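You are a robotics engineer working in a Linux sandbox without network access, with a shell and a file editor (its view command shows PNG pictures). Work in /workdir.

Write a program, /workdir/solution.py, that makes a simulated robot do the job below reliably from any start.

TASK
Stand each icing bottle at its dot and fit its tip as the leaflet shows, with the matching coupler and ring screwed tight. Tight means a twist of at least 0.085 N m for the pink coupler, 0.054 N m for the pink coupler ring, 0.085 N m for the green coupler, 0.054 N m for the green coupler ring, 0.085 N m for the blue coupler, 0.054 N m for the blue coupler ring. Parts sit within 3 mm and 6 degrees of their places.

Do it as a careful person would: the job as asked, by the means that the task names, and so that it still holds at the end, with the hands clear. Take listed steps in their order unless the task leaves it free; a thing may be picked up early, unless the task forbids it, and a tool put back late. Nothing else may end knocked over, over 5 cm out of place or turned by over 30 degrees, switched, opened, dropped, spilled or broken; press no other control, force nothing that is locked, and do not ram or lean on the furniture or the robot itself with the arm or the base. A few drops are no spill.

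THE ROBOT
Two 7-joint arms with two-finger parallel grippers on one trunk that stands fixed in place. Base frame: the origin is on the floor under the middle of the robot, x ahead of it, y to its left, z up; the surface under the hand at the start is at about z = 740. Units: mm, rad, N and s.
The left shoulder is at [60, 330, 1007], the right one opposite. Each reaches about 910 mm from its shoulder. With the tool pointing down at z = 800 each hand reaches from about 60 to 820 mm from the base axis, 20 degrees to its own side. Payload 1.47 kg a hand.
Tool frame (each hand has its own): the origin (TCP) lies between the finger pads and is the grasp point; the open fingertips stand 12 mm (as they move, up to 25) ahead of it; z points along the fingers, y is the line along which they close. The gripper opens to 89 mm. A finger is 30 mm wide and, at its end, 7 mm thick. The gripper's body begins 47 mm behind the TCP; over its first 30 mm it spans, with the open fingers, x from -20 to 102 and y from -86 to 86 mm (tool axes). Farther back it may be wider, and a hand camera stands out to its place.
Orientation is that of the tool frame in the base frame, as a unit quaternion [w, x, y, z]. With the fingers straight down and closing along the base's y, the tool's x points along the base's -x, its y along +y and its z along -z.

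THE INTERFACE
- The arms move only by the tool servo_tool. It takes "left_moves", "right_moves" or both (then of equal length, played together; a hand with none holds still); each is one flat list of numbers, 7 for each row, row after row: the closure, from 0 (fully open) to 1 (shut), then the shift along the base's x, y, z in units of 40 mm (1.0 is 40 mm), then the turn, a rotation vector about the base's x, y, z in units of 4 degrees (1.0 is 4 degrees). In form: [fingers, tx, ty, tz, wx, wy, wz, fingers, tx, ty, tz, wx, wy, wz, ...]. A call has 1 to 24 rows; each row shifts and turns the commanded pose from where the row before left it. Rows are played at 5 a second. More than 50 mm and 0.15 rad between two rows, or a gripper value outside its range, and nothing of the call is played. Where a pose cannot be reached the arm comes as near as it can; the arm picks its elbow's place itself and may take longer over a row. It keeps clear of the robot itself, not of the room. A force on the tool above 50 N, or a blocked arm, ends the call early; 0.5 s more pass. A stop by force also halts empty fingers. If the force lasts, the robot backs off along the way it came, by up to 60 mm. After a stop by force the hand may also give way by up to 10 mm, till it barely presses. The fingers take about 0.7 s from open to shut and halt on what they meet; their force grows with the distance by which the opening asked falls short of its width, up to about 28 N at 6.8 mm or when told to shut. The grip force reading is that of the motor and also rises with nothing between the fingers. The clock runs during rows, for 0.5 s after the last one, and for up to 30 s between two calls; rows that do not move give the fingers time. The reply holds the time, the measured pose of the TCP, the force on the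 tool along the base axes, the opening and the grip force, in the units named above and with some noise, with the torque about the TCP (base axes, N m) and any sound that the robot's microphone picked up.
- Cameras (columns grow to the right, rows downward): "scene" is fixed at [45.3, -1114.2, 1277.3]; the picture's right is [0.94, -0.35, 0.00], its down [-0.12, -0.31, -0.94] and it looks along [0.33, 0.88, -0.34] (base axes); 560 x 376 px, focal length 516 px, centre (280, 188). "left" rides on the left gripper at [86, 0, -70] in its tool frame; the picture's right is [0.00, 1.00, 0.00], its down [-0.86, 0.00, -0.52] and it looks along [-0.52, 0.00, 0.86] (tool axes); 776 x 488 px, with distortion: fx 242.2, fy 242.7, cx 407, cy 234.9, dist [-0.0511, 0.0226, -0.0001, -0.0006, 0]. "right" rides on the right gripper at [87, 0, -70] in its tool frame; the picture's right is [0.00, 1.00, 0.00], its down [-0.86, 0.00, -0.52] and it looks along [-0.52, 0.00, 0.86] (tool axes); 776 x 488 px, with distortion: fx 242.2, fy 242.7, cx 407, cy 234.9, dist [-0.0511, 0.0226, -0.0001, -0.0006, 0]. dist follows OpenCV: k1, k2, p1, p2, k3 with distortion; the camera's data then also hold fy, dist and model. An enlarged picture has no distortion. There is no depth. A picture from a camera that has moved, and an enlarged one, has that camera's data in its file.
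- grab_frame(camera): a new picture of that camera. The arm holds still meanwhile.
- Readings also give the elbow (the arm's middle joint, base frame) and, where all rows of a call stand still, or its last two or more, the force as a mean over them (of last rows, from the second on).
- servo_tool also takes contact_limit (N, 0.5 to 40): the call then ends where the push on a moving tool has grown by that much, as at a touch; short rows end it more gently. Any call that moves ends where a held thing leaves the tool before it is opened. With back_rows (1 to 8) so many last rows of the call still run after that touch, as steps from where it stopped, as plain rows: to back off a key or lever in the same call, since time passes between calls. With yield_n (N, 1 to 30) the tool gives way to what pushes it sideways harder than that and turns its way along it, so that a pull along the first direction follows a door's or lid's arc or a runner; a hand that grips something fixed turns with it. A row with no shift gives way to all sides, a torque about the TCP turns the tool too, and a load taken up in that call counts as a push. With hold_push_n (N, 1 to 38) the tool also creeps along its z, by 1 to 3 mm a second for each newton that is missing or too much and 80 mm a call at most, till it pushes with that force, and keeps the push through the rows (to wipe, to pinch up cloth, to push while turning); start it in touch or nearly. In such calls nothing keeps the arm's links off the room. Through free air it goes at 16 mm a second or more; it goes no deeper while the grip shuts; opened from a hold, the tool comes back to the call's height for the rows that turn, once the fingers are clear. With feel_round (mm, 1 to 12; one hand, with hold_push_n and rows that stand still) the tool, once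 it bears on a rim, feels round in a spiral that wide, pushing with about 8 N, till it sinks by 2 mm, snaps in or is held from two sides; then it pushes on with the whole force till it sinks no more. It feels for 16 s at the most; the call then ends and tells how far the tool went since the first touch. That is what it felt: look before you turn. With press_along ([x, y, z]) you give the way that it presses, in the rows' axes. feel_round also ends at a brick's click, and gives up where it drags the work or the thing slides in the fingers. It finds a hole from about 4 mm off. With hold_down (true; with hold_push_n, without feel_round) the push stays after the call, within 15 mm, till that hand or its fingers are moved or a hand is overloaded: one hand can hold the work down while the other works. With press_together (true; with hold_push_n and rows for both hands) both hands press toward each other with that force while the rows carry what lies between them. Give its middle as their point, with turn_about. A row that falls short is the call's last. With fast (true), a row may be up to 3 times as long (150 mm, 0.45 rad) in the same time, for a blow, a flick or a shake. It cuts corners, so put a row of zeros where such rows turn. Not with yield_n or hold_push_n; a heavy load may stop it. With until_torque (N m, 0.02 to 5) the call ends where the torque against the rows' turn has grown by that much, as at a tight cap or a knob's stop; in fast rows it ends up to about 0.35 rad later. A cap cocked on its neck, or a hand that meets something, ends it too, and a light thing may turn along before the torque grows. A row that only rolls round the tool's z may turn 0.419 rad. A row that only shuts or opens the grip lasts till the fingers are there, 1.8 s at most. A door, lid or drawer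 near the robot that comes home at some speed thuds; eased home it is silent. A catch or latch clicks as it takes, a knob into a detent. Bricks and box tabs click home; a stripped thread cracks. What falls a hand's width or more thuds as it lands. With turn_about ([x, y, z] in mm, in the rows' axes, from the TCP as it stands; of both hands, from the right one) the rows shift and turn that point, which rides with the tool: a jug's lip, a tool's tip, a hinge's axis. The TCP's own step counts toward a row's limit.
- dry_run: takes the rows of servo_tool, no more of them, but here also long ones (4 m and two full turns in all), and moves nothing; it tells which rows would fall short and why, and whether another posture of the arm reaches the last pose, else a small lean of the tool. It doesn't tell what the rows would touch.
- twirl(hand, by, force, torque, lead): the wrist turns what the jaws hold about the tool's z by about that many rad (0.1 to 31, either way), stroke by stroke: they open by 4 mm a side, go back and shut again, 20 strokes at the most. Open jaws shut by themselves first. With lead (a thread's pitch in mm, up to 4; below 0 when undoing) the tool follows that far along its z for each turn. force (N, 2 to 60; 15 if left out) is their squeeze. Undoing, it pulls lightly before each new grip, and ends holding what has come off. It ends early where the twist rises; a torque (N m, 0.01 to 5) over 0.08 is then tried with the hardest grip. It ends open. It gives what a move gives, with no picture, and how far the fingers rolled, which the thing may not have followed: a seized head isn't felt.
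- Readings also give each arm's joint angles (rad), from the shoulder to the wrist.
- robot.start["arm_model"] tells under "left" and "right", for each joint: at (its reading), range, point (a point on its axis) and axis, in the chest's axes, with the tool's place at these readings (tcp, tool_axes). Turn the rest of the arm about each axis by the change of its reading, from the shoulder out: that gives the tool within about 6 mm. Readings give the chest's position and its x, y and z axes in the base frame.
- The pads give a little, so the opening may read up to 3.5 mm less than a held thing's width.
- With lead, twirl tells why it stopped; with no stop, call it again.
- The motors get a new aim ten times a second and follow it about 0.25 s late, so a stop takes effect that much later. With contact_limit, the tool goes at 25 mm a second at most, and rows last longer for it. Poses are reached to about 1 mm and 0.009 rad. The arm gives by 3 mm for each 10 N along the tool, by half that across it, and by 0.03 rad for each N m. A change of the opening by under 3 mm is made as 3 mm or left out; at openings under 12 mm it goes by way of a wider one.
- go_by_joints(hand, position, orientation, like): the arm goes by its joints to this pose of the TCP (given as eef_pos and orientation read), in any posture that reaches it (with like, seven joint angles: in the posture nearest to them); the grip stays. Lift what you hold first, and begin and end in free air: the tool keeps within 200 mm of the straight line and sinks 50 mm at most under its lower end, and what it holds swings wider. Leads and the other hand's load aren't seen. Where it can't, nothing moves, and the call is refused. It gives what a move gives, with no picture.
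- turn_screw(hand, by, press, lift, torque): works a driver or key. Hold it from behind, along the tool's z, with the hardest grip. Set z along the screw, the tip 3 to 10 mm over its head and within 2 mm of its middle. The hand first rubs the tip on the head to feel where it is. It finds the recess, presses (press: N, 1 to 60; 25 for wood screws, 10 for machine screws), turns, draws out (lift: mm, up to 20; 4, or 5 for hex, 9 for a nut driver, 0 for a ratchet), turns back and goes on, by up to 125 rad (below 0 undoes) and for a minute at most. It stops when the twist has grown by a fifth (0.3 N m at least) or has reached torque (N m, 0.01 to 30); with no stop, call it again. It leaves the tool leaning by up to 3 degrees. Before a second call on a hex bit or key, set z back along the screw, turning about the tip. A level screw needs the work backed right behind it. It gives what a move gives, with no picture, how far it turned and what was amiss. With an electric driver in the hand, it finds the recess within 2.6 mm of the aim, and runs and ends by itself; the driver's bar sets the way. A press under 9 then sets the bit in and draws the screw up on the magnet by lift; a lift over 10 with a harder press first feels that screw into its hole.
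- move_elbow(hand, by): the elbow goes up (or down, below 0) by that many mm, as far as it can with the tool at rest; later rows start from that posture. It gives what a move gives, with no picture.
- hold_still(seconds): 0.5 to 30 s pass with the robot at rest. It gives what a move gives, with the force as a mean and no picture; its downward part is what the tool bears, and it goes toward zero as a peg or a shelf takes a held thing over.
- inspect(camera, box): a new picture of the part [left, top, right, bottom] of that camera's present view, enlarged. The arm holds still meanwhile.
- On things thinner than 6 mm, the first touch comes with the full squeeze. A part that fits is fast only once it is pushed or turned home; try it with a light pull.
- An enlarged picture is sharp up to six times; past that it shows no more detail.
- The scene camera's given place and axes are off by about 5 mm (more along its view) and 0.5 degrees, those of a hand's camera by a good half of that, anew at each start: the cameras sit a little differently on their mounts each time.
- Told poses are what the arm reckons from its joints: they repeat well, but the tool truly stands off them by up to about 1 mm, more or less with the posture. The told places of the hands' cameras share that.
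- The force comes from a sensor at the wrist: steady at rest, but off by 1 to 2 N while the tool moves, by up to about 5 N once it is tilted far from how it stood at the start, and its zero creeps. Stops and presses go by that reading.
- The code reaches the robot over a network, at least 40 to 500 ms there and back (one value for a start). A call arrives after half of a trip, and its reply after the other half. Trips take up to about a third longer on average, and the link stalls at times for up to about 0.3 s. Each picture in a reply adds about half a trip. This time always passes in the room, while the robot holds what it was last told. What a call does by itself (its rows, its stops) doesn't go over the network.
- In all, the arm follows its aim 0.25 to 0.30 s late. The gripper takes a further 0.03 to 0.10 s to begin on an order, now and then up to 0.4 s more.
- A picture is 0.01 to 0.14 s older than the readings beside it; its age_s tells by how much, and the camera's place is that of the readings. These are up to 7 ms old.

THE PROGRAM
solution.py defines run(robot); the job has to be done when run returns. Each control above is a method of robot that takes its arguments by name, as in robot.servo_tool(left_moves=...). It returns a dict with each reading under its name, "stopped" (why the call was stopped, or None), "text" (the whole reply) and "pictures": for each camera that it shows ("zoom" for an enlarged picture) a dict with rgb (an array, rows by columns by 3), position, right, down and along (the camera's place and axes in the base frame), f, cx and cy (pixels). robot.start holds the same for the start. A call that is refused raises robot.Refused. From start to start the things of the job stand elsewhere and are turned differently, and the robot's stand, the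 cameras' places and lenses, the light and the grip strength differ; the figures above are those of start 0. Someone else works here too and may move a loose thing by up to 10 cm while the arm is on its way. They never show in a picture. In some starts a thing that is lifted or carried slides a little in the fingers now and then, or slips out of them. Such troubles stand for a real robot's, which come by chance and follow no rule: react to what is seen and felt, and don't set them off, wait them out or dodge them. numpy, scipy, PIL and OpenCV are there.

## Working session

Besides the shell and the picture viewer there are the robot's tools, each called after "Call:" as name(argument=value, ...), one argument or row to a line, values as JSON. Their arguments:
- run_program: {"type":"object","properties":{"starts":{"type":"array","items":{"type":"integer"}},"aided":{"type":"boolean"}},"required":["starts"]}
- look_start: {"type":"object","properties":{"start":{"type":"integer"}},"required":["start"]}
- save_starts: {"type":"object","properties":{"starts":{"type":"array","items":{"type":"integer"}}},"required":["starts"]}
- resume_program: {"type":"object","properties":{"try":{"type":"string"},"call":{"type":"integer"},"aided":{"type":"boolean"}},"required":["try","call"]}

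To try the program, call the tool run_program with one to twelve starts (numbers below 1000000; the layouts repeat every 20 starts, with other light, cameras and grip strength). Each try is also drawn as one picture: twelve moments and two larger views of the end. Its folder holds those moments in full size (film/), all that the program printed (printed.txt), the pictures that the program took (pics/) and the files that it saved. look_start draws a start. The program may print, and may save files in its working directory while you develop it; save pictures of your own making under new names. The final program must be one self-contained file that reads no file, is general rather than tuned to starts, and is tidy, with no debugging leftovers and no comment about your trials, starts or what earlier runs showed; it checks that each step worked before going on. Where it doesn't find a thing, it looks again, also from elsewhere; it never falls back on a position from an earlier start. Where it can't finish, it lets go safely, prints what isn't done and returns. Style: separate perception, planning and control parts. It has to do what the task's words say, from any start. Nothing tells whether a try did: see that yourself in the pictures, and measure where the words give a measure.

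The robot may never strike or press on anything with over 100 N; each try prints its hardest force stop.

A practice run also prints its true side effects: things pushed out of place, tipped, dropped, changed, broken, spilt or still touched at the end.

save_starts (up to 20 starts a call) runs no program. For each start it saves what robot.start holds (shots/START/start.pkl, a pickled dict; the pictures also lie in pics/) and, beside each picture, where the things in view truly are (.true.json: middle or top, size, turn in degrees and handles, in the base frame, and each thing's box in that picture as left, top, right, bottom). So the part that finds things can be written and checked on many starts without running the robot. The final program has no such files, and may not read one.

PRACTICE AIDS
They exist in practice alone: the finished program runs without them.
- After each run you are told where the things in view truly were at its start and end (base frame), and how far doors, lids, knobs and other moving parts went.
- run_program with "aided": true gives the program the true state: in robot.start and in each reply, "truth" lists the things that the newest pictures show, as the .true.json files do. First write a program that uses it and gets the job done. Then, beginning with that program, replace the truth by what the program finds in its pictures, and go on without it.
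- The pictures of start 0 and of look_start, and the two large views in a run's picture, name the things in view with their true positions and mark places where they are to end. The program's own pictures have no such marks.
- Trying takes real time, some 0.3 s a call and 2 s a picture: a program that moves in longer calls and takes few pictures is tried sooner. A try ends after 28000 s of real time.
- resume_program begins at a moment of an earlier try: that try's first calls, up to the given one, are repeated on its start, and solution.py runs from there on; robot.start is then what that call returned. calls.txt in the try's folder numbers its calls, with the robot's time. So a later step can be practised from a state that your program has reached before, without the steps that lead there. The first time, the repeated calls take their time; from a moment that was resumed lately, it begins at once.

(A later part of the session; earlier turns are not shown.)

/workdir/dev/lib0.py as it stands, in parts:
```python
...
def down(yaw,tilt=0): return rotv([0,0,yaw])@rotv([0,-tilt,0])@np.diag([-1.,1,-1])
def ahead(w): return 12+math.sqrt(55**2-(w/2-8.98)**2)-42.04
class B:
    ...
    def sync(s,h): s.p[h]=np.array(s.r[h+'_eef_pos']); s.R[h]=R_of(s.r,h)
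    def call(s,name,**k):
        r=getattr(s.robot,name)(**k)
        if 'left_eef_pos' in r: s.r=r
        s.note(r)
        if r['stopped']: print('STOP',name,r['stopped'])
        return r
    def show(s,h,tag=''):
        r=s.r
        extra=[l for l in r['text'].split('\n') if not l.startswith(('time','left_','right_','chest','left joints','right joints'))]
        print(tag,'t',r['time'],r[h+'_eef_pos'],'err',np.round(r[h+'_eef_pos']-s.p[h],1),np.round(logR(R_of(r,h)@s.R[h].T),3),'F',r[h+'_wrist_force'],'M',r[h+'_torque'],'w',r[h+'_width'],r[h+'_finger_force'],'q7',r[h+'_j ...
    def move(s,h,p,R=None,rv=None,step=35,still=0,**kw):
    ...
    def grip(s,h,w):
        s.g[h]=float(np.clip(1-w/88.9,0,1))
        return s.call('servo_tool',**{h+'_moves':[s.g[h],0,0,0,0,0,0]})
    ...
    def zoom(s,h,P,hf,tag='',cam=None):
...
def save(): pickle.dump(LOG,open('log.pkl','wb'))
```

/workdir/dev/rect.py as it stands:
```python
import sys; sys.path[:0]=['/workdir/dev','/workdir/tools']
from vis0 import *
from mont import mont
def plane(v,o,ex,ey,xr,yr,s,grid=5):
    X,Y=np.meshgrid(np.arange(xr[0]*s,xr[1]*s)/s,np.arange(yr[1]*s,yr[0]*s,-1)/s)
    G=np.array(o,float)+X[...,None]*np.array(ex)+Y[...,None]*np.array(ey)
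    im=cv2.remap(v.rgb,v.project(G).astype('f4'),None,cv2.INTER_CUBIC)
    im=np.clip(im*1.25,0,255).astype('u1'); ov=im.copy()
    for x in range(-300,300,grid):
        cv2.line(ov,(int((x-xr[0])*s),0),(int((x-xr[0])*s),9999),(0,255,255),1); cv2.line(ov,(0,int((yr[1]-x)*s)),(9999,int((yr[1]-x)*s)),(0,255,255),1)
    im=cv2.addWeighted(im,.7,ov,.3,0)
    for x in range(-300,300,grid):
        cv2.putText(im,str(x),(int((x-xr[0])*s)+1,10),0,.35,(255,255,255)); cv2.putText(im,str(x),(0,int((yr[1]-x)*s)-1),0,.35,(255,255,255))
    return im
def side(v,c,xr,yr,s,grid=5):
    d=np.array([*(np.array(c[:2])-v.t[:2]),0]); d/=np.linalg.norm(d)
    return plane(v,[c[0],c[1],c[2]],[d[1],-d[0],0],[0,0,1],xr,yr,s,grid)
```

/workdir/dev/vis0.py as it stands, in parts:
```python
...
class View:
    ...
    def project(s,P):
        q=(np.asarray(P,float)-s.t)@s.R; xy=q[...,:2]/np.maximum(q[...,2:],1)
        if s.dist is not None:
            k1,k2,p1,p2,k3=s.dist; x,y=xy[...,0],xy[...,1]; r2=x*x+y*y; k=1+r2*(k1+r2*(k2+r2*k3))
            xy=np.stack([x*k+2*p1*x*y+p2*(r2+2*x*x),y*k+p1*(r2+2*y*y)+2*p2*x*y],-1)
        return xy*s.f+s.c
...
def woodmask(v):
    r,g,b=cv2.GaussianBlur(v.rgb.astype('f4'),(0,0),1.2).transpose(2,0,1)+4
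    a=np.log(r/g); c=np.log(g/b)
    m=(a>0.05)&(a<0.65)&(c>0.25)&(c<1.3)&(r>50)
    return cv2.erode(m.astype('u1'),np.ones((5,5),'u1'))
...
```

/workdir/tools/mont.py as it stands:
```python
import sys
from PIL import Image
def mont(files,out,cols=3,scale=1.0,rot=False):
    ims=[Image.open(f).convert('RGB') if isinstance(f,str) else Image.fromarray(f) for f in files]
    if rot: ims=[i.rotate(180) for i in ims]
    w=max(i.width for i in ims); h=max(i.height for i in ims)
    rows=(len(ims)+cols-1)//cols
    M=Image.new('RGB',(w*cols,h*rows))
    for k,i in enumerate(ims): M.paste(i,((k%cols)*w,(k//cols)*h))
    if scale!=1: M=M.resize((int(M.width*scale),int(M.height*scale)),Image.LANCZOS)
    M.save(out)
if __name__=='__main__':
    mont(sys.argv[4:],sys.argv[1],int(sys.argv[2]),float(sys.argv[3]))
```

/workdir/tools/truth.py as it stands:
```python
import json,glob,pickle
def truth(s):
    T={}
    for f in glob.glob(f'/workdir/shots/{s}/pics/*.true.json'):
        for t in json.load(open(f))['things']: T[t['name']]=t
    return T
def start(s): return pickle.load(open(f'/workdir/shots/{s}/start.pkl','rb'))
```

View /workdir/view/a.png

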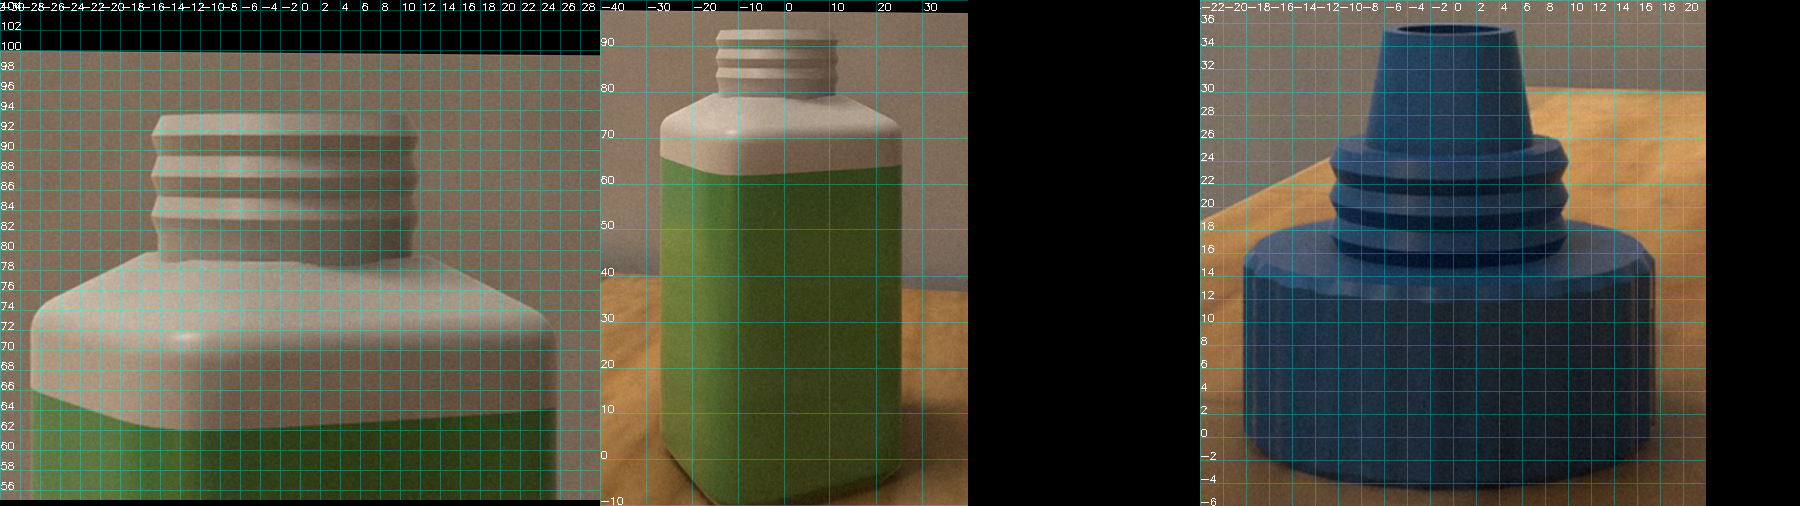

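View /workdir/view/b.png

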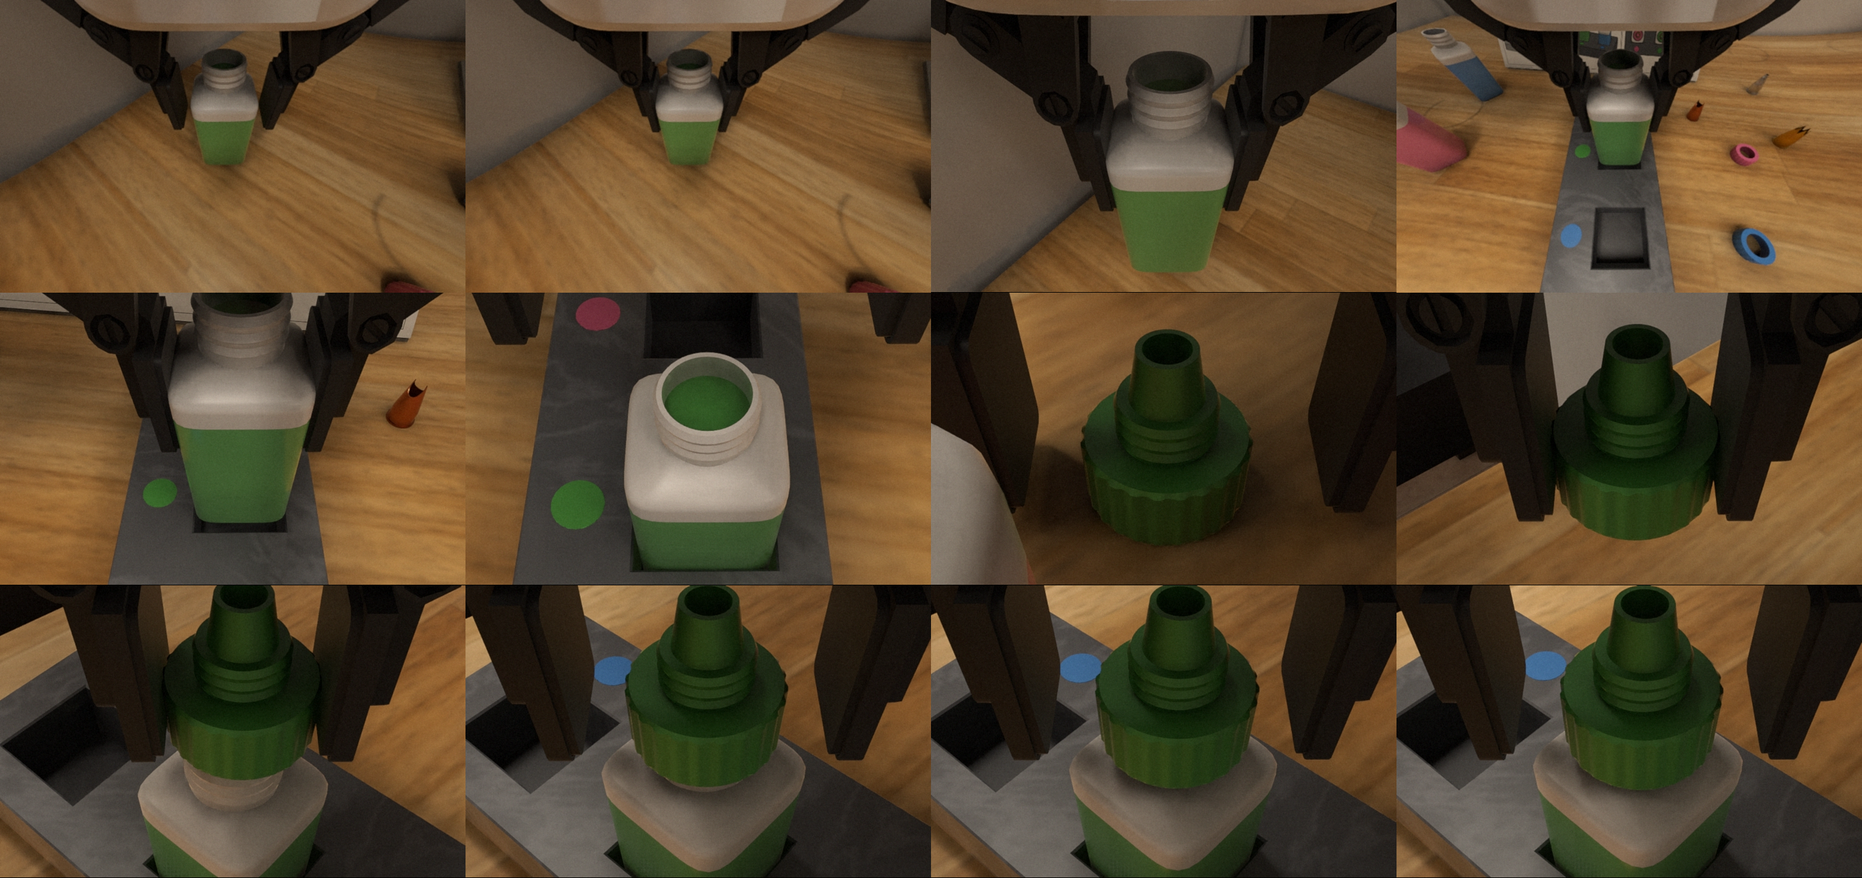

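```bash
cd /workdir; cat >> dev/lib0.py <<'E'
def fine(b,h,p,R=None,n=3):
    if R is None: R=b.R[h]
    b.move(h,p,R,still=2)
    for i in range(n):
        e=np.array(p)-b.r[h+'_eef_pos']
        if np.abs(e).max()<0.3: break
        b.move(h,b.p[h]+e*0.6,still=2)
    b.show(h,'fine e=%s'%np.round(np.array(p)-b.r[h+'_eef_pos'],1))
def tr(b,*ns):
    b.call('grab_frame',camera='scene')
    for n in ns:
        t=b.T[n]; print('TRUTH',n,t['centre'],t['yaw'],t['tilt'],t['foot_top_z'])
E
cat dev/lib0.py - > solution.py <<'E'
def run(robot):
    b=B(robot); h='left'
    for i in range(3):
        r=b.call('twirl',hand=h,by=6.3,force=15,torque=0.12,lead=4); b.sync(h); b.show(h,'twirl');  tr(b,'green coupler','green icing bottle')
        if 'rolled: 6.3' not in r['text']: break
    b.grip(h,0); b.show(h)
    for i in range(8):
        b.move(h,b.p[h],rv=[0,0,-0.02],still=3); b.show(h,'push')
    tr(b,'green coupler','green icing bottle','icing bottle stand')
    b.grip(h,60)
    b.move(h,b.p[h]+[0,0,60],still=2); b.zoom(h,[466,26,850],35,'coupler on')
    b.move(h,[400,350,980])
    h='right'; c=b.c('copper leaf tip')
    b.move(h,[c[0],c[1],900],down(-1.9)); b.grip(h,40)
    fine(b,h,[c[0],c[1],740+3+ahead(18)]); b.zoom(h,c,30,'pre'); b.grip(h,0); b.show(h,'gripped')
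    b.move(h,b.p[h]+[0,0,140]); b.zoom(h,b.p[h]-[0,0,10],30,'held')
    P=[466,26]; top=b.T['green coupler']['foot_top_z'][1]
    b.move(h,[*P,b.p[h][2]]); fine(b,h,[*P,top+4+3+ahead(18)]); b.zoom(h,b.p[h]-[0,0,25],35,'hover')
    b.move(h,b.p[h]-[0,0,20],step=2,contact_limit=3); b.show(h,'on'); tr(b,'copper leaf tip','green coupler')
    b.grip(h,40); b.move(h,b.p[h]+[0,0,50],still=2); tr(b,'copper leaf tip');b.zoom(h,[*P,top],35,'tip on')
    c=b.c('green coupler ring')
    b.move(h,[c[0],c[1],930]); b.grip(h,50)
    fine(b,h,[c[0],c[1],740+2+ahead(30)]); b.zoom(h,c,30,'pre'); b.grip(h,0); b.show(h,'gripped')
    b.move(h,b.p[h]+[0,0,165]); b.zoom(h,b.p[h]-[0,0,15],30,'held')
    top=b.T['copper leaf tip']['foot_top_z'][1]
    b.move(h,[*P,b.p[h][2]]); fine(b,h,[*P,top+3+2+ahead(30)]); b.zoom(h,b.p[h]-[0,0,35],40,'hover')
    b.move(h,b.p[h]-[0,0,46],step=3,contact_limit=3); b.show(h,'on'); tr(b,'green coupler ring','copper leaf tip')
    b.zoom(h,b.p[h]-[0,0,15],35,'ring set')
    for i in range(5):
        r=b.call('twirl',hand=h,by=6.3,force=15,torque=0.075,lead=3); b.sync(h); b.show(h,'twirl');  tr(b,'green coupler ring','copper leaf tip','green coupler')
        if 'rolled: 6.3' not in r['text']: break
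    b.zoom(h,b.p[h]-[0,0,15],35,'ring on')
    b.grip(h,0); b.show(h)
    for i in range(6):
        b.move(h,b.p[h],rv=[0,0,-0.02],still=3); b.show(h,'push')
    tr(b,'green coupler ring','green coupler')
    b.grip(h,50);b.move(h,b.p[h]+[0,0,60],still=2); b.zoom(h,[466,26,860],35,'done')
    save()
E
```

```text
(no output)
```

Call:
resume_program(
  try="007_start0",
  call=68,
  aided=true,
)

```text
start 0: the program ran to its end; ended at 331 s after 73 calls; force stops 0; side effects: none; picture: runs/008_start0/film.png
truly, at the start (base frame, mm): icing bottle stand middle [465.0, 36.0, 758.0], turned -171.0 degrees; pink icing bottle middle [444.0, 271.0, 787.0], turned 48.0 degrees; gold star tip middle [539.0, -212.0, 757.0], turned 66.0 degrees; green icing bottle middle [502.0, 526.0, 787.0], turned 127.0 degrees; copper leaf tip middle [574.0, -85.0, 757.0], turned 49.0 degrees; blue icing bottle middle [583.0, 301.0, 787.0], turned 54.0 degrees; steel round tip middle [665.0, -212.0, 757.0], turned -40.0 degrees; pink coupler middle [471.0, 351.0, 757.0], turned -120.0 degrees; pink coupler ring middle [504.0, -145.0, 746.0], turned -36.0 degrees; green coupler middle [400.0, 350.0, 757.0], turned 53.0 degrees; green coupler ring middle [481.0, -365.0, 746.0], turned -165.0 degrees; blue coupler middle [306.0, 414.0, 757.0], turned 109.0 degrees; blue coupler ring middle [394.0, -121.0, 746.0], turned -103.0 degrees; icing bottle leaflet middle [768.0, 108.0, 873.0], turned -89.0 degrees
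truly, at the end (base frame, mm): icing bottle stand middle [465.0, 36.0, 758.0], turned -171.0 degrees; pink icing bottle middle [444.0, 271.0, 787.0], turned 48.0 degrees; gold star tip middle [539.0, -212.0, 757.0], turned 66.0 degrees; green icing bottle middle [466.0, 26.0, 793.0], turned 96.0 degrees; copper leaf tip middle [466.0, 26.0, 870.0], turned 47.0 degrees; blue icing bottle middle [583.0, 301.0, 787.0], turned 54.0 degrees; steel round tip middle [665.0, -212.0, 757.0], turned -40.0 degrees; pink coupler middle [471.0, 351.0, 757.0], turned -120.0 degrees; pink coupler ring middle [504.0, -145.0, 746.0], turned -36.0 degrees; green coupler middle [466.0, 26.0, 846.0], turned 50.0 degrees; green coupler ring middle [466.0, 26.0, 852.0], turned -166.0 degrees; blue coupler middle [306.0, 414.0, 757.0], turned 109.0 degrees; blue coupler ring middle [394.0, -121.0, 746.0], turned -103.0 degrees; icing bottle leaflet middle [768.0, 108.0, 873.0], turned -89.0 degrees
stopped in row 15 (right hand): the force on the tool changed by as much as was asked; the commanded pose now lies on the row's line, as far along as the tool got"]
on t 258.5 [465.9, 25.9, 878.2] err [0. 0. 0.] [0. 0. 0.] F [0.3, 0.2, 0.4] M [-0.05, 0.06, 0.0] w 30.0 27.8 q7 -0.496 ["stopped in row 15 (right hand): the force on the tool changed by as much as was asked; the commanded pose now lies on the row's line, as far along as the tool got"]
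TRUTH green coupler ring [466.0, 26.0, 858.0] -165.0 0 [851.0, 864.0]
TRUTH copper leaf tip [466.0, 27.0, 870.0] 50.0 0 [853.0, 887.0]
twirl t 279.0 [466.0, 25.8, 875.4] err [0. 0. 0.] [0. 0. 0.] F [0.3, -0.1, 0.0] M [0.01, 0.05, 0.0] w 44.8 0.0 q7 2.581 ['fingers rolled: 6.301', 'strokes: 3']
TRUTH green coupler ring [466.0, 26.0, 855.0] -166.0 0 [848.0, 861.0]
TRUTH copper leaf tip [466.0, 26.0, 870.0] 48.0 0 [853.0, 887.0]
TRUTH green coupler [466.0, 26.0, 846.0] 50.0 0 [828.0, 863.0]
STOP twirl the twist at the wrist rose to the torque asked for
twirl t 315.6 [465.7, 25.9, 872.2] err [0. 0. 0.] [0. 0. 0.] F [0.2, 0.0, 0.1] M [-0.01, 0.03, 0.0] w 44.8 0.0 q7 1.63 ['fingers rolled: 5.463', 'strokes: 4', 'stopped: the twist at the wrist rose to the torque asked for']
TRUTH green coupler ring [466.0, 26.0, 852.0] -163.0 0 [845.0, 858.0]
TRUTH copper leaf tip [466.0, 26.0, 870.0] 50.0 0 [853.0, 887.0]
TRUTH green coupler [466.0, 26.0, 846.0] 53.0 0 [828.0, 863.0]
 t 317.6 [465.7, 25.9, 872.3] err [0.  0.  0.1] [0. 0. 0.] F [0.1, -0.2, 0.2] M [0.0, 0.02, 0.0] w 29.5 27.9 q7 1.63 
push t 319.3 [465.7, 25.9, 872.3] err [0.  0.  0.1] [ 0.    -0.     0.004] F [0.1, 0.1, 0.1] M [-0.04, 0.03, 0.02] w 29.5 28.1 q7 1.648 
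push t 320.9 [465.7, 25.9, 872.3] err [0.  0.  0.1] [ 0.    -0.     0.006] F [0.5, 0.0, 0.1] M [0.0, 0.07, 0.01] w 29.5 28.3 q7 1.663 
push t 322.5 [465.7, 26.1, 872.3] err [0.  0.2 0.1] [-0.001 -0.002  0.006] F [0.3, 0.9, 0.1] M [-0.04, 0.03, 0.05] w 29.5 27.4 q7 1.682 
push t 324.1 [465.7, 26.0, 872.3] err [0.  0.1 0.1] [ 0.    -0.     0.008] F [0.5, -0.1, 0.0] M [-0.04, 0.05, 0.08] w 29.5 27.6 q7 1.7 
push t 325.8 [465.7, 26.1, 872.3] err [0.  0.2 0.1] [ 0.    -0.     0.005] F [0.2, 0.1, -0.2] M [-0.03, 0.03, 0.06] w 29.2 28.1 q7 1.723 
push t 327.5 [465.7, 26.1, 872.3] err [0.  0.2 0.1] [-0.002 -0.001  0.005] F [0.4, -0.1, 0.0] M [-0.03, 0.06, 0.06] w 29.2 27.9 q7 1.742 
TRUTH green coupler ring [466.0, 26.0, 852.0] -166.0 0 [845.0, 858.0]
TRUTH green coupler [466.0, 26.0, 846.0] 50.0 0 [828.0, 863.0]
```

```bash
cd /workdir; grep -v "^STOP servo\|^stopped" runs/008_start0/printed.txt | head -n 30 | cut -c1-200; tail -22 runs/008_start0/calls.txt | tr '\n' ';'; cat > /tmp/t2.py <<'E'
import sys; sys.path[:0]=['/workdir/dev']
from rect import *
L=pickle.load(open('/workdir/runs/008_start0/log.pkl','rb'))
mont([e['pic']['rgb'] for e in L],'view/b.png',4,0.6,rot=True)
E
python3 /tmp/t2.py
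```

```text
STOP twirl the twist at the wrist rose to the torque asked for
twirl t 175.2 [465.8, 25.2, 858.4] err [0. 0. 0.] [0. 0. 0.] F [0.5, 0.8, -0.1] M [-0.11, 0.07, 0.01] w 53.5 0.0 q7 0.784 ['fingers rolled: 3.194', 'strokes: 4', 'stopped: the twist at the wrist rose 
TRUTH green coupler [466.0, 26.0, 846.0] 56.0 0 [828.0, 863.0]
TRUTH green icing bottle [466.0, 26.0, 793.0] 100.0 0 [746.0, 840.0]
 t 177.1 [465.8, 25.2, 858.5] err [0.  0.  0.1] [0. 0. 0.] F [0.4, 0.8, -0.1] M [-0.11, 0.06, 0.01] w 35.5 28.0 q7 0.785 
push t 178.7 [465.8, 25.2, 858.5] err [0.  0.  0.1] [-0.     0.     0.002] F [0.4, 0.8, -0.2] M [-0.11, 0.04, 0.03] w 35.5 27.9 q7 0.768 
push t 180.3 [465.8, 25.2, 858.5] err [0.  0.  0.1] [-0.     0.     0.004] F [0.3, 0.6, -0.1] M [-0.1, 0.04, 0.01] w 35.5 27.5 q7 0.752 
push t 181.9 [465.8, 25.3, 858.5] err [0.  0.1 0.1] [-0.     0.     0.006] F [-0.2, 0.6, -0.5] M [-0.07, -0.04, 0.02] w 35.5 27.7 q7 0.733 
push t 183.6 [465.7, 25.3, 858.5] err [-0.1  0.1  0.1] [-0.     0.     0.008] F [-0.3, 0.7, -0.3] M [-0.12, 0.02, 0.16] w 35.5 27.6 q7 0.716 
push t 185.2 [465.7, 25.3, 858.5] err [-0.1  0.1  0.1] [-0.     0.     0.004] F [0.1, 0.4, -0.4] M [-0.06, 0.04, 0.16] w 35.5 27.7 q7 0.693 
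push t 186.8 [465.7, 25.3, 858.5] err [-0.1  0.1  0.1] [-0.    0.    0.01] F [0.1, 0.4, -0.5] M [-0.08, 0.06, 0.34] w 35.5 28.3 q7 0.681 
push t 188.5 [466.0, 25.4, 858.5] err [0.2 0.2 0.1] [-0.    -0.002  0.014] F [1.1, 0.7, 0.0] M [-0.12, 0.05, 0.34] w 35.5 28.2 q7 0.665 
push t 190.1 [466.2, 25.4, 858.5] err [0.4 0.2 0.1] [-0.    -0.002  0.014] F [0.3, 0.7, -0.4] M [-0.11, 0.03, 0.37] w 35.5 27.8 q7 0.644 
TRUTH green coupler [466.0, 26.0, 846.0] 49.0 0 [828.0, 863.0]
TRUTH green icing bottle [466.0, 26.0, 793.0] 96.0 0 [746.0, 840.0]
TRUTH icing bottle stand [465.0, 36.0, 758.0] -171.0 0 [740.0, 776.0]
fine e=[-0.8 -0.2 -0.3] t 208.2 [574.8, -84.8, 768.3] err [ 1.  -0.5  0.5] [ 0.003  0.002 -0.002] F [0.4, 0.1, -0.6] M [-0.03, 0.05, -0.01] w 39.5 0.0 q7 -0.805 
gripped t 210.1 [574.8, -84.8, 768.4] err [ 1.  -0.5  0.6] [ 0.003  0.002 -0.002] F [0.3, 0.1, -0.2] M [-0.02, 0.06, 0.0] w 18.0 28.3 q7 -0.805 
fine e=[-0.5 -0.4 -0.2] t 221.4 [466.5, 26.4, 895.2] err [ 1.3 -0.3  0.6] [0.    0.    0.001] F [0.2, 0.0, -0.3] M [0.0, 0.02, 0.0] w 18.0 28.1 q7 -0.497 
on t 224.4 [466.4, 26.2, 881.6] err [0. 0. 0.] [0. 0. 0.] F [0.5, 0.3, 0.2] M [-0.04, 0.08, 0.0] w 18.0 27.4 q7 -0.496 ["stopped in row 9 (right hand): the force on the tool changed by as much as was 
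TRUTH copper leaf tip [467.0, 26.0, 870.0] 50.0 0 [853.0, 887.0]
TRUTH green coupler [466.0, 26.0, 846.0] 50.0 0 [828.0, 863.0]
TRUTH copper leaf tip [466.0, 26.0, 870.0] 50.0 0 [853.0, 887.0]
fine e=[ 0.2 -0.3 -0.3] t 240.4 [480.8, -364.7, 766.9] err [-1.2  1.   0.5] [0. 0. 0.] F [0.5, -0.1, -0.2] M [0.01, 0.07, 0.0] w 50.0 0.0 q7 -1.412 
gripped t 242.3 [480.8, -364.7, 767.0] err [-1.2  1.   0.6] [0. 0. 0.] F [0.1, -0.3, 0.1] M [0.04, 0.02, 0.0] w 30.0 28.0 q7 -1.412 
fine e=[-0.3  0.5 -0.4] t 254.3 [466.3, 25.5, 917.0] err [-0.3 -1.5  0.9] [-0.001  0.002 -0.   ] F [0.5, -0.1, -0.1] M [0.02, 0.08, 0.0] w 30.0 27.9 q7 -0.501 
on t 258.5 [465.9, 25.9, 878.2] err [0. 0. 0.] [0. 0. 0.] F [0.3, 0.2, 0.4] M [-0.05, 0.06, 0.0] w 30.0 27.8 q7 -0.496 ["stopped in row 15 (right hand): the force on the tool changed by as much as was
TRUTH green coupler ring [466.0, 26.0, 858.0] -165.0 0 [851.0, 864.0]
TRUTH copper leaf tip [466.0, 27.0, 870.0] 50.0 0 [853.0, 887.0]
twirl t 279.0 [466.0, 25.8, 875.4] err [0. 0. 0.] [0. 0. 0.] F [0.3, -0.1, 0.0] M [0.01, 0.05, 0.0] w 44.8 0.0 q7 2.581 ['fingers rolled: 6.301', 'strokes: 3']
120 252.9 s servo_tool;121 254.3 s servo_tool;122 254.6 s inspect;123 258.5 s servo_tool;124 258.8 s grab_frame;125 259.2 s inspect;126 279.0 s twirl;127 279.3 s grab_frame;128 315.6 s twirl;129 315.9 s grab_frame;130 316.3 s inspect;131 317.6 s servo_tool;132 319.3 s servo_tool;133 320.9 s servo_tool;134 322.5 s servo_tool;135 324.1 s servo_tool;136 325.8 s servo_tool;137 327.5 s servo_tool;138 327.8 s grab_frame;139 329.1 s servo_tool;140 330.8 s servo_tool;141 331.1 s inspect;
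```

View /workdir/view/b.png

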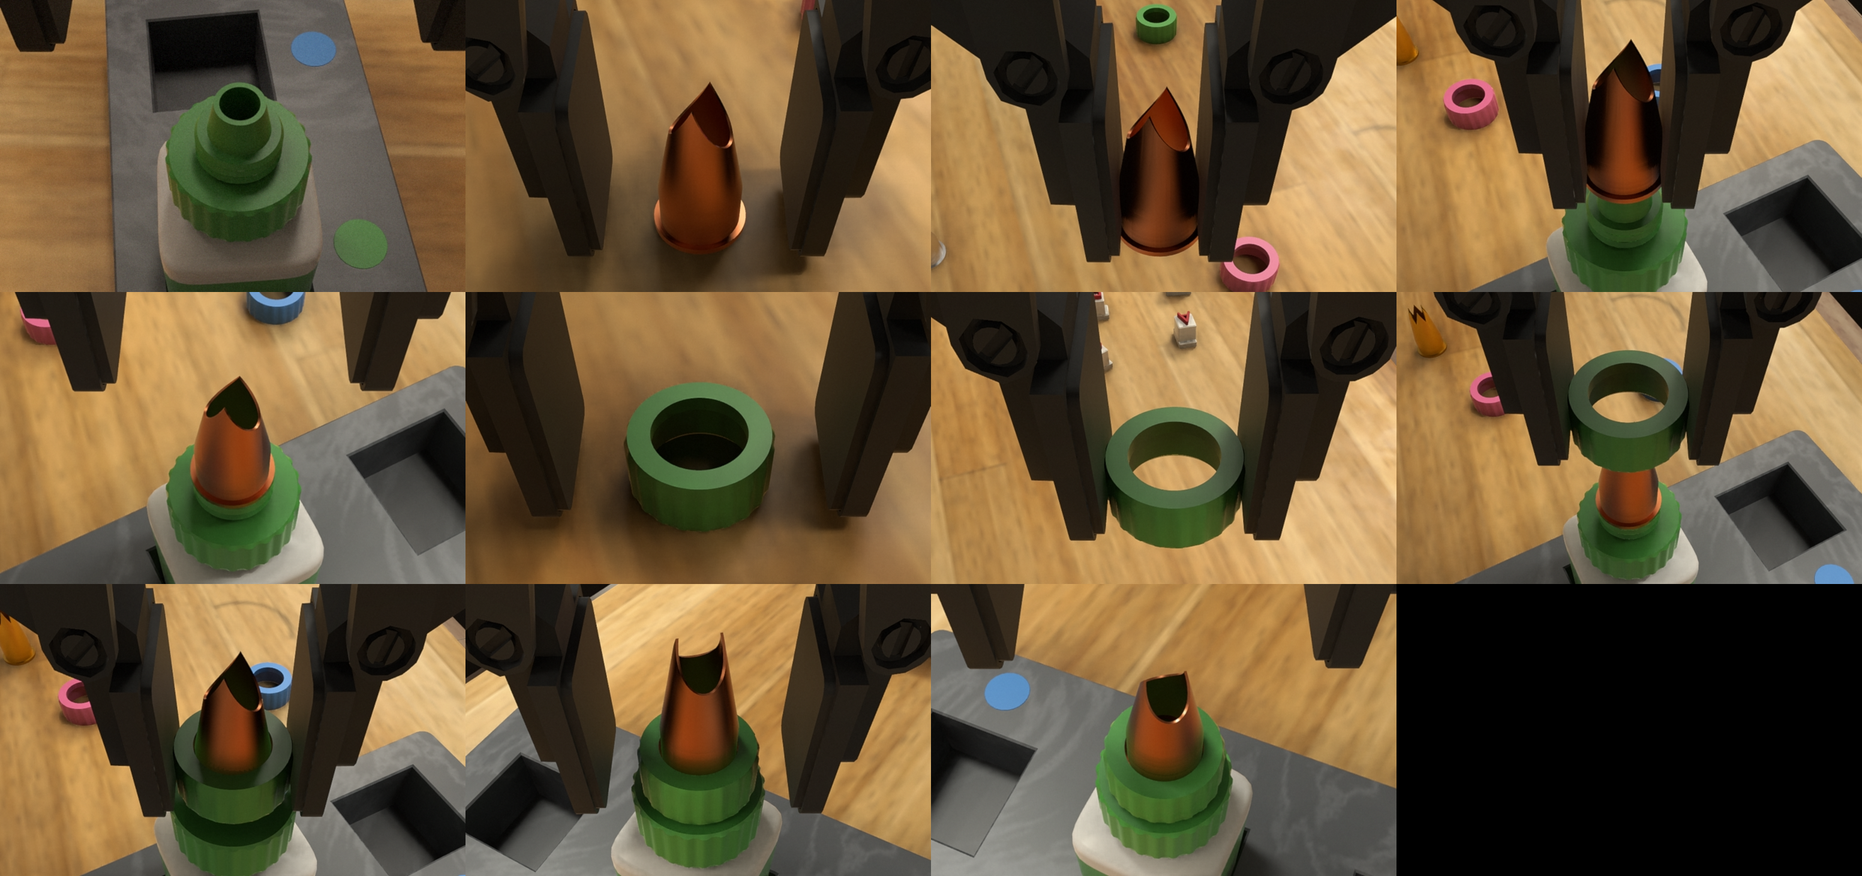

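```bash
cd /workdir; cat dev/lib0.py - > solution.py <<'E'
def sweep(b,h,n,d,tag):
    out=[]
    for i in range(n):
        r=b.move(h,b.p[h],rv=[0,0,d],still=4)
        out.append((r[h+'_joint angles'][6],r[h+'_torque'][2]))
        ex=[l for l in r['text'].split('\n') if not l.startswith(('time','left_','right_','chest','left joints','right joints'))]
        if ex: print(ex)
    print(tag,' '.join('%.3f:%.2f'%o for o in out)); tr(b,'green coupler ring','green coupler','green icing bottle','icing bottle stand')
def run(robot):
    b=B(robot); h='right'
    b.grip(h,0)
    sweep(b,h,16,0.02,'undo after 0.075')
    r=b.call('twirl',hand=h,by=3,force=15,torque=0.11,lead=3); b.sync(h); b.show(h,'twirl'); b.grip(h,0); tr(b,'green coupler ring','green coupler')
    sweep(b,h,16,0.02,'undo after 0.11')
    sweep(b,h,40,-0.02,'tighten')
E
```

```text
(no output)
```

Call:
resume_program(
  try="008_start0",
  call=128,
  aided=true,
)

```text
start 0: the program ran to its end; ended at 464 s after 79 calls; force stops 0; side effects: ic ring green is still touched; picture: runs/009_start0/film.png
truly, at the start (base frame, mm): icing bottle stand middle [465.0, 36.0, 758.0], turned -171.0 degrees; pink icing bottle middle [444.0, 271.0, 787.0], turned 48.0 degrees; gold star tip middle [539.0, -212.0, 757.0], turned 66.0 degrees; green icing bottle middle [502.0, 526.0, 787.0], turned 127.0 degrees; copper leaf tip middle [574.0, -85.0, 757.0], turned 49.0 degrees; blue icing bottle middle [583.0, 301.0, 787.0], turned 54.0 degrees; steel round tip middle [665.0, -212.0, 757.0], turned -40.0 degrees; pink coupler middle [471.0, 351.0, 757.0], turned -120.0 degrees; pink coupler ring middle [504.0, -145.0, 746.0], turned -36.0 degrees; green coupler middle [400.0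, 350.0, 757.0], turned 53.0 degrees; green coupler ring middle [481.0, -365.0, 746.0], turned -165.0 degrees; blue coupler middle [306.0, 414.0, 757.0], turned 109.0 degrees; blue coupler ring middle [394.0, -121.0, 746.0], turned -103.0 degrees; icing bottle leaflet middle [768.0, 108.0, 873.0], turned -89.0 degrees
truly, at the end (base frame, mm): icing bottle stand middle [465.0, 36.0, 758.0], turned -171.0 degrees; pink icing bottle middle [444.0, 271.0, 787.0], turned 48.0 degrees; gold star tip middle [539.0, -212.0, 757.0], turned 66.0 degrees; green icing bottle middle [466.0, 26.0, 793.0], turned 96.0 degrees; copper leaf tip middle [466.0, 26.0, 870.0], turned 47.0 degrees; blue icing bottle middle [583.0, 301.0, 787.0], turned 54.0 degrees; steel round tip middle [665.0, -212.0, 757.0], turned -40.0 degrees; pink coupler middle [471.0, 351.0, 757.0], turned -120.0 degrees; pink coupler ring middle [504.0, -145.0, 746.0], turned -36.0 degrees; green coupler middle [466.0, 26.0, 846.0], turned 49.0 degrees; green coupler ring middle [466.0, 26.0, 852.0], turned -166.0 degrees; blue coupler middle [306.0, 414.0, 757.0], turned 109.0 degrees; blue coupler ring middle [394.0, -121.0, 746.0], turned -103.0 degrees; icing bottle leaflet middle [768.0, 108.0, 873.0], turned -89.0 degrees
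undo after 0.075 1.611:-0.02 1.593:-0.02 1.573:-0.10 1.552:-0.11 1.532:-0.08 1.513:-0.10 1.496:-0.08 1.473:-0.09 1.459:-0.09 1.435:-0.08 1.415:-0.08 1.400:-0.07 1.375:-0.06 1.360:-0.07 1.337:-0.06 1.323:-0.06
TRUTH green coupler ring [466.0, 26.0, 852.0] -145.0 0 [845.0, 858.0]
TRUTH green coupler [466.0, 26.0, 846.0] 55.0 0 [828.0, 863.0]
TRUTH green icing bottle [466.0, 26.0, 793.0] 102.0 0 [746.0, 840.0]
TRUTH icing bottle stand [465.0, 36.0, 758.0] -171.0 0 [740.0, 776.0]
STOP twirl the twist at the wrist rose to the torque asked for
twirl t 359.4 [465.7, 26.1, 872.8] err [0. 0. 0.] [0. 0. 0.] F [0.1, 0.3, 0.1] M [-0.05, 0.03, 0.0] w 44.5 0.1 q7 1.689 ['fingers rolled: 0.297', 'strokes: 2', 'stopped: the twist at the wrist rose to the torque asked for']
TRUTH green coupler ring [466.0, 26.0, 852.0] -164.0 0 [845.0, 858.0]
TRUTH green coupler [466.0, 26.0, 846.0] 52.0 0 [828.0, 863.0]
undo after 0.11 1.669:-0.03 1.649:-0.02 1.634:-0.02 1.611:-0.10 1.590:-0.08 1.576:-0.10 1.552:-0.10 1.538:-0.08 1.511:-0.09 1.497:-0.08 1.473:-0.03 1.457:-0.09 1.435:-0.07 1.417:-0.08 1.398:-0.06 1.381:-0.06
TRUTH green coupler ring [466.0, 26.0, 852.0] -146.0 0 [845.0, 858.0]
TRUTH green coupler [466.0, 26.0, 846.0] 55.0 0 [828.0, 863.0]
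TRUTH green icing bottle [466.0, 26.0, 793.0] 102.0 0 [746.0, 840.0]
TRUTH icing bottle stand [465.0, 36.0, 758.0] -171.0 0 [740.0, 776.0]
tighten 1.396:0.02 1.414:0.01 1.429:0.02 1.450:0.01 1.473:0.02 1.489:0.05 1.513:0.05 1.527:0.07 1.546:0.05 1.567:0.07 1.585:0.08 1.604:0.07 1.628:0.09 1.642:0.08 1.667:0.09 1.681:0.09 1.705:0.08 1.719:0.09 1.745:0.08 1.759:0.11 1.778:0.20 1.798:0.26 1.813:0.32 1.831:0.38 1.847:0.42 1.871:0.43 1.892:0.35 1.908:0.37 1.930:0.35 1.946:0.33 1.965:0.32 1.986:0.29 2.004:0.27 2.026:0.25 2.049:0.23 2.066:0.22 2.086:0.21 2.107:0.18 2.128:0.17 2.149:0.14
TRUTH green coupler ring [466.0, 26.0, 852.0] -166.0 0 [845.0, 858.0]
TRUTH green coupler [466.0, 26.0, 846.0] 49.0 0 [828.0, 863.0]
TRUTH green icing bottle [466.0, 26.0, 793.0] 96.0 0 [746.0, 840.0]
TRUTH icing bottle stand [465.0, 36.0, 758.0] -171.0 0 [740.0, 776.0]
```

```bash
cd /workdir; cat > /tmp/t3.py <<'E'
import sys; sys.path[:0]=['/workdir/dev']
from rect import *
from truth import *
rows=[]
for s in range(20):
    T=truth(s); d=start(s); col=[]
    for cam in ('right','left'):
        v=View(d['pictures'][cam])
        lg=np.log(cv2.GaussianBlur(v.rgb.astype('f4'),(0,0),0.8)+6)
        a=lg[...,0]-lg[...,1]; b=lg[...,1]-lg[...,2]
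        m=woodmask(v)>0
        if cam=='right': print(s,'wood',np.round(np.percentile(a[m],[2,50,98]),2),np.round(np.percentile(b[m],[2,50,98]),2),np.round(np.median(v.rgb[m],0)),end=' ')
        a0,b0=np.median(a[m]),np.median(b[m])
        ch=np.clip(np.dstack([(a-a0)*200+128,np.full_like(a,128),-(b-b0)*200+128]),0,255).astype('u1')
        for n in ('steel round tip','gold star tip','copper leaf tip'):
            u=v.project(T[n]['centre'])
            if cam=='left' and n!='steel round tip': continue
            for im in (v.rgb,ch):
                col.append(cv2.resize(cv2.getRectSubPix(im,(46,46),tuple(u)),(92,92),interpolation=cv2.INTER_CUBIC))
            if cam=='right':
                x,y=np.round(u).astype(int)
                if 0<x<770 and 0<y<480: print(n[:2],np.round([a[y,x]-a0,b[y,x]-b0],2),end=' ')
    print()
    rows.append(np.vstack(col))
mont([np.hstack(rows)],'view/a.png',1)
E
python3 /tmp/t3.py
```

```text
0 wood [0.16 0.26 0.35] [0.32 0.5  0.64] [156. 117.  67.] st [0.04 0.02] go [0.27 0.99] co [0.68 0.44] 
1 wood [0.12 0.17 0.25] [0.26 0.36 0.47] [166. 138.  93.] st [ 0.02 -0.01] go [0.27 1.22] co [0.54 0.54] 
2 wood [0.12 0.2  0.3 ] [0.27 0.42 0.54] [149. 120.  76.] st [ 0.04 -0.03] go [0.2  0.63] co [0.48 0.51] 
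3 wood [0.14 0.22 0.31] [0.3  0.46 0.61] [194. 152.  91.] st [ 0.01 -0.02] go [-0.11 -0.37] co [0.41 0.38] 
4 wood [0.17 0.25 0.33] [0.29 0.43 0.55] [176. 135.  84.] st [ 0.02 -0.04] go [0.25 1.05] co [0.56 0.62] 
5 wood [0.17 0.24 0.33] [0.27 0.39 0.52] [155. 121.  79.] st [ 0.03 -0.  ] go [0.24 1.06] co [0.48 0.49] 
6 wood [0.15 0.22 0.32] [0.3  0.43 0.57] [146. 115.  70.] st [0.05 0.05] go [0.32 1.23] co [0.54 0.48] 
7 wood [0.11 0.19 0.28] [0.28 0.43 0.55] [146. 118.  73.] st [0.03 0.03] go [0.28 1.22] co [0.46 0.43] 
8 wood [0.18 0.26 0.35] [0.3  0.46 0.61] [153. 117.  71.] st [ 0.01 -0.05] go [0.26 1.03] co [0.58 0.68] 
9 wood [0.23 0.3  0.39] [0.34 0.48 0.61] [180. 131.  77.] st [ 0.02 -0.04] go [0.27 1.14] co [0.43 0.31] 
10 wood [0.11 0.18 0.27] [0.28 0.44 0.57] [176. 144.  89.] st [ 0.02 -0.04] go [0.27 0.76] co [0.38 0.6 ] 
11 wood [0.16 0.24 0.32] [0.28 0.44 0.56] [189. 146.  90.] st [0.04 0.01] go [0.29 1.17] co [0.59 0.67] 
12 wood [0.14 0.21 0.31] [0.27 0.41 0.54] [164. 131.  83.] st [0.05 0.  ] go [0.39 1.06] co [0.61 0.54] 
13 wood [0.15 0.23 0.32] [0.27 0.43 0.55] [149. 115.  71.] st [-0.   -0.01] go [0.29 1.01] co [0.49 0.54] 
14 wood [0.17 0.24 0.33] [0.33 0.46 0.58] [140. 107.  64.] st [ 0.02 -0.02] go [0.21 0.95] co [0.49 0.41] 
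15 wood [0.17 0.25 0.34] [0.31 0.45 0.59] [160. 122.  74.] st [0.03 0.03] go [0.22 0.96] co [0.44 0.36] 
16 wood [0.24 0.32 0.41] [0.27 0.52 0.66] [173. 122.  68.] st [ 0.03 -0.02] go [-0.13 -0.36] co [0.51 0.51] 
17 wood [0.11 0.19 0.28] [0.27 0.42 0.55] [146. 118.  75.] st [-0.03 -0.14] go [0.23 0.72] co [0.48 0.48] 
18 wood [0.15 0.24 0.32] [0.29 0.44 0.58] [202. 155.  95.] st [0.01 0.07] go [0.32 1.36] co [0.52 0.45] 
19 wood [0.18 0.26 0.36] [0.31 0.46 0.6 ] [171. 130.  78.] st [ 0.02 -0.05] go [0.35 1.01] co [0.79 0.29] 
```

View /workdir/view/a.png

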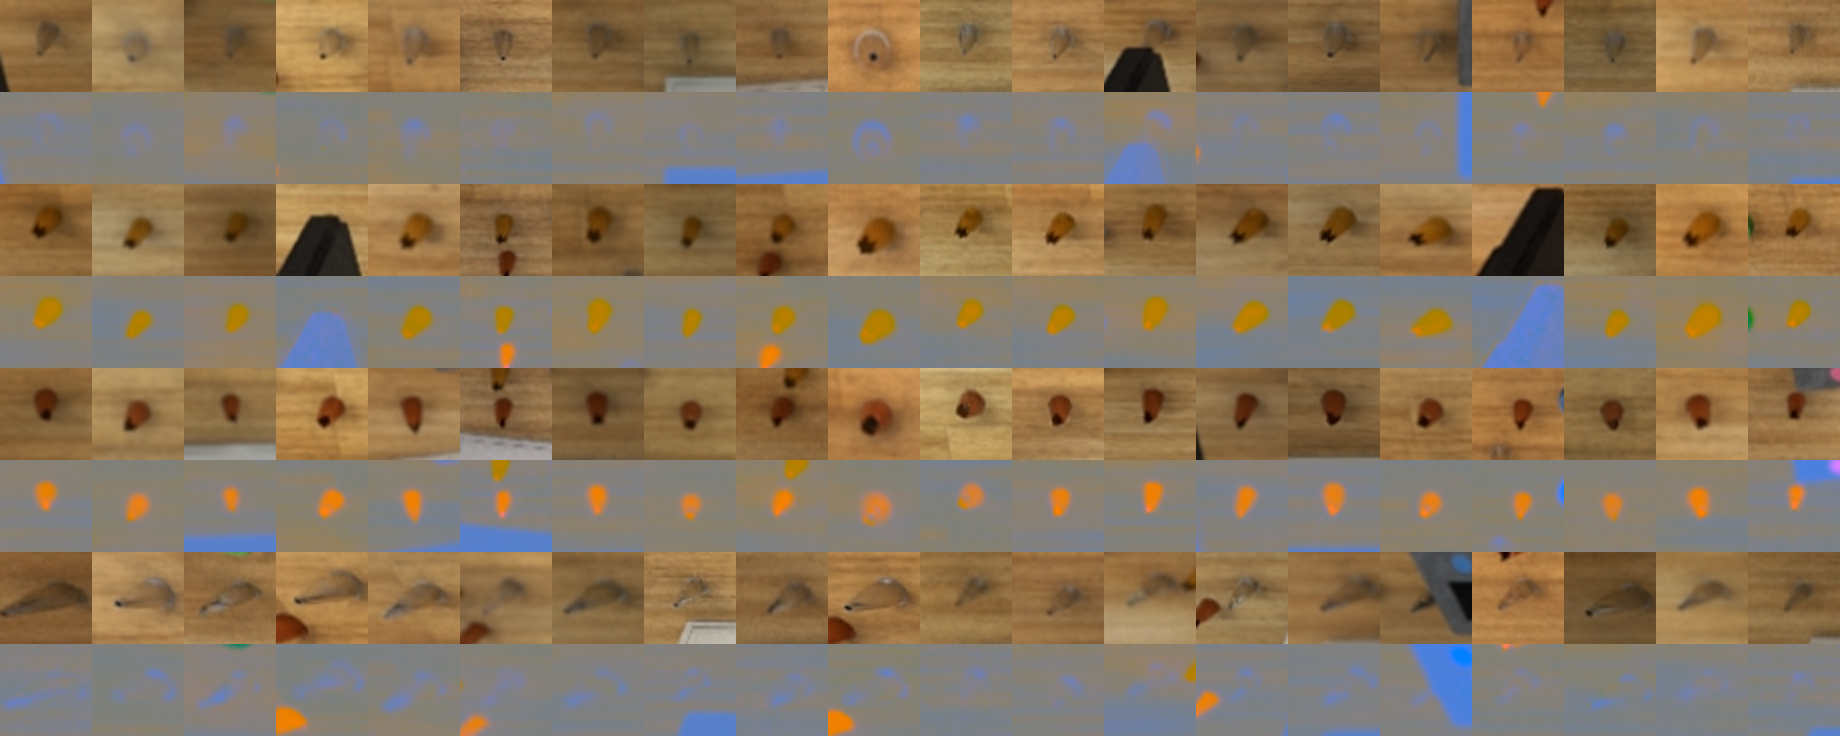

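```bash
cd /workdir; df -h . | tail -1
cat > /tmp/t3.py <<'E'
import sys; sys.path[:0]=['/workdir/dev']
from rect import *
from truth import *
ims=[]
for s in range(20):
    T=truth(s); d=start(s)
    X,Y=np.meshgrid(np.arange(1200,100,-4.),np.arange(900,-700,-4.),indexing='ij'); G=np.dstack([X,Y,X*0+740])
    out=np.zeros(X.shape+(3,),'u1')
    for cam in ('right','left'):
        v=View(d['pictures'][cam]); uv=v.project(G).astype('f4')
        im=cv2.remap(v.rgb,uv,None,cv2.INTER_LINEAR); m=cv2.remap(woodmask(v),uv,None,cv2.INTER_NEAREST)>0
        m|=out.sum(2)==0
        out[m]=im[m]
    for k in range(-600,901,100): cv2.line(out,((900-k)//4,0),((900-k)//4,8 if k%500 else 300),(255,255,0))
    cv2.putText(out,str(s),(5,270),0,.6,(255,255,255),2); ims.append(out)
    S=T['icing bottle stand']; a=np.radians(S['yaw']); R=np.array([[np.cos(a),-np.sin(a)],[np.sin(a),np.cos(a)]])
    f=lambda p:(int(np.hypot(p[0]-60,p[1]-330)),int(np.hypot(p[0]-60,p[1]+330)))
    print(s,'pockets',[f(S['centre'][:2]+R@[x,10]) for x in (-85,0,85)],[(n,f(t['centre'])) for n,t in T.items() if min(f(t['centre']))>660 and 'leaflet' not in n])
mont(ims,'view/a.png',5,0.95)
E
python3 /tmp/t3.py
```

```text
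/dev/vda        252G  1.7G   80G   3% /
0 pockets [(570, 614), (507, 540), (452, 470)] []
1 pockets [(539, 400), (604, 465), (673, 536)] []
2 pockets [(792, 594), (742, 623), (698, 661)] [('pink icing bottle', (788, 883)), ('green icing bottle', (731, 906)), ('blue icing bottle', (685, 772))]
3 pockets [(595, 576), (651, 537), (712, 510)] [('blue icing bottle', (708, 673))]
4 pockets [(583, 582), (526, 620), (477, 667)] [('pink icing bottle', (681, 939)), ('copper leaf tip', (719, 676))]
5 pockets [(623, 663), (630, 590), (648, 521)] [('pink icing bottle', (673, 923)), ('green icing bottle', (717, 1010))]
6 pockets [(565, 399), (620, 474), (681, 552)] []
7 pockets [(570, 610), (571, 530), (583, 452)] []
8 pockets [(570, 448), (628, 399), (692, 364)] []
9 pockets [(589, 511), (612, 438), (646, 371)] []
10 pockets [(499, 515), (556, 462), (619, 419)] []
11 pockets [(500, 394), (538, 471), (586, 551)] []
12 pockets [(505, 594), (590, 619), (675, 654)] [('pink icing bottle', (705, 898))]
13 pockets [(461, 447), (455, 532), (465, 616)] []
14 pockets [(586, 406), (619, 490), (662, 574)] [('pink icing bottle', (669, 761))]
15 pockets [(497, 672), (533, 614), (579, 562)] []
16 pockets [(492, 563), (573, 613), (654, 671)] [('gold star tip', (964, 663)), ('green icing bottle', (664, 997))]
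17 pockets [(586, 527), (645, 487), (708, 460)] [('pink icing bottle', (681, 746))]
18 pockets [(554, 556), (608, 510), (669, 475)] []
19 pockets [(639, 612), (587, 650), (543, 696)] [('copper leaf tip', (747, 685)), ('steel round tip', (821, 679))]
```

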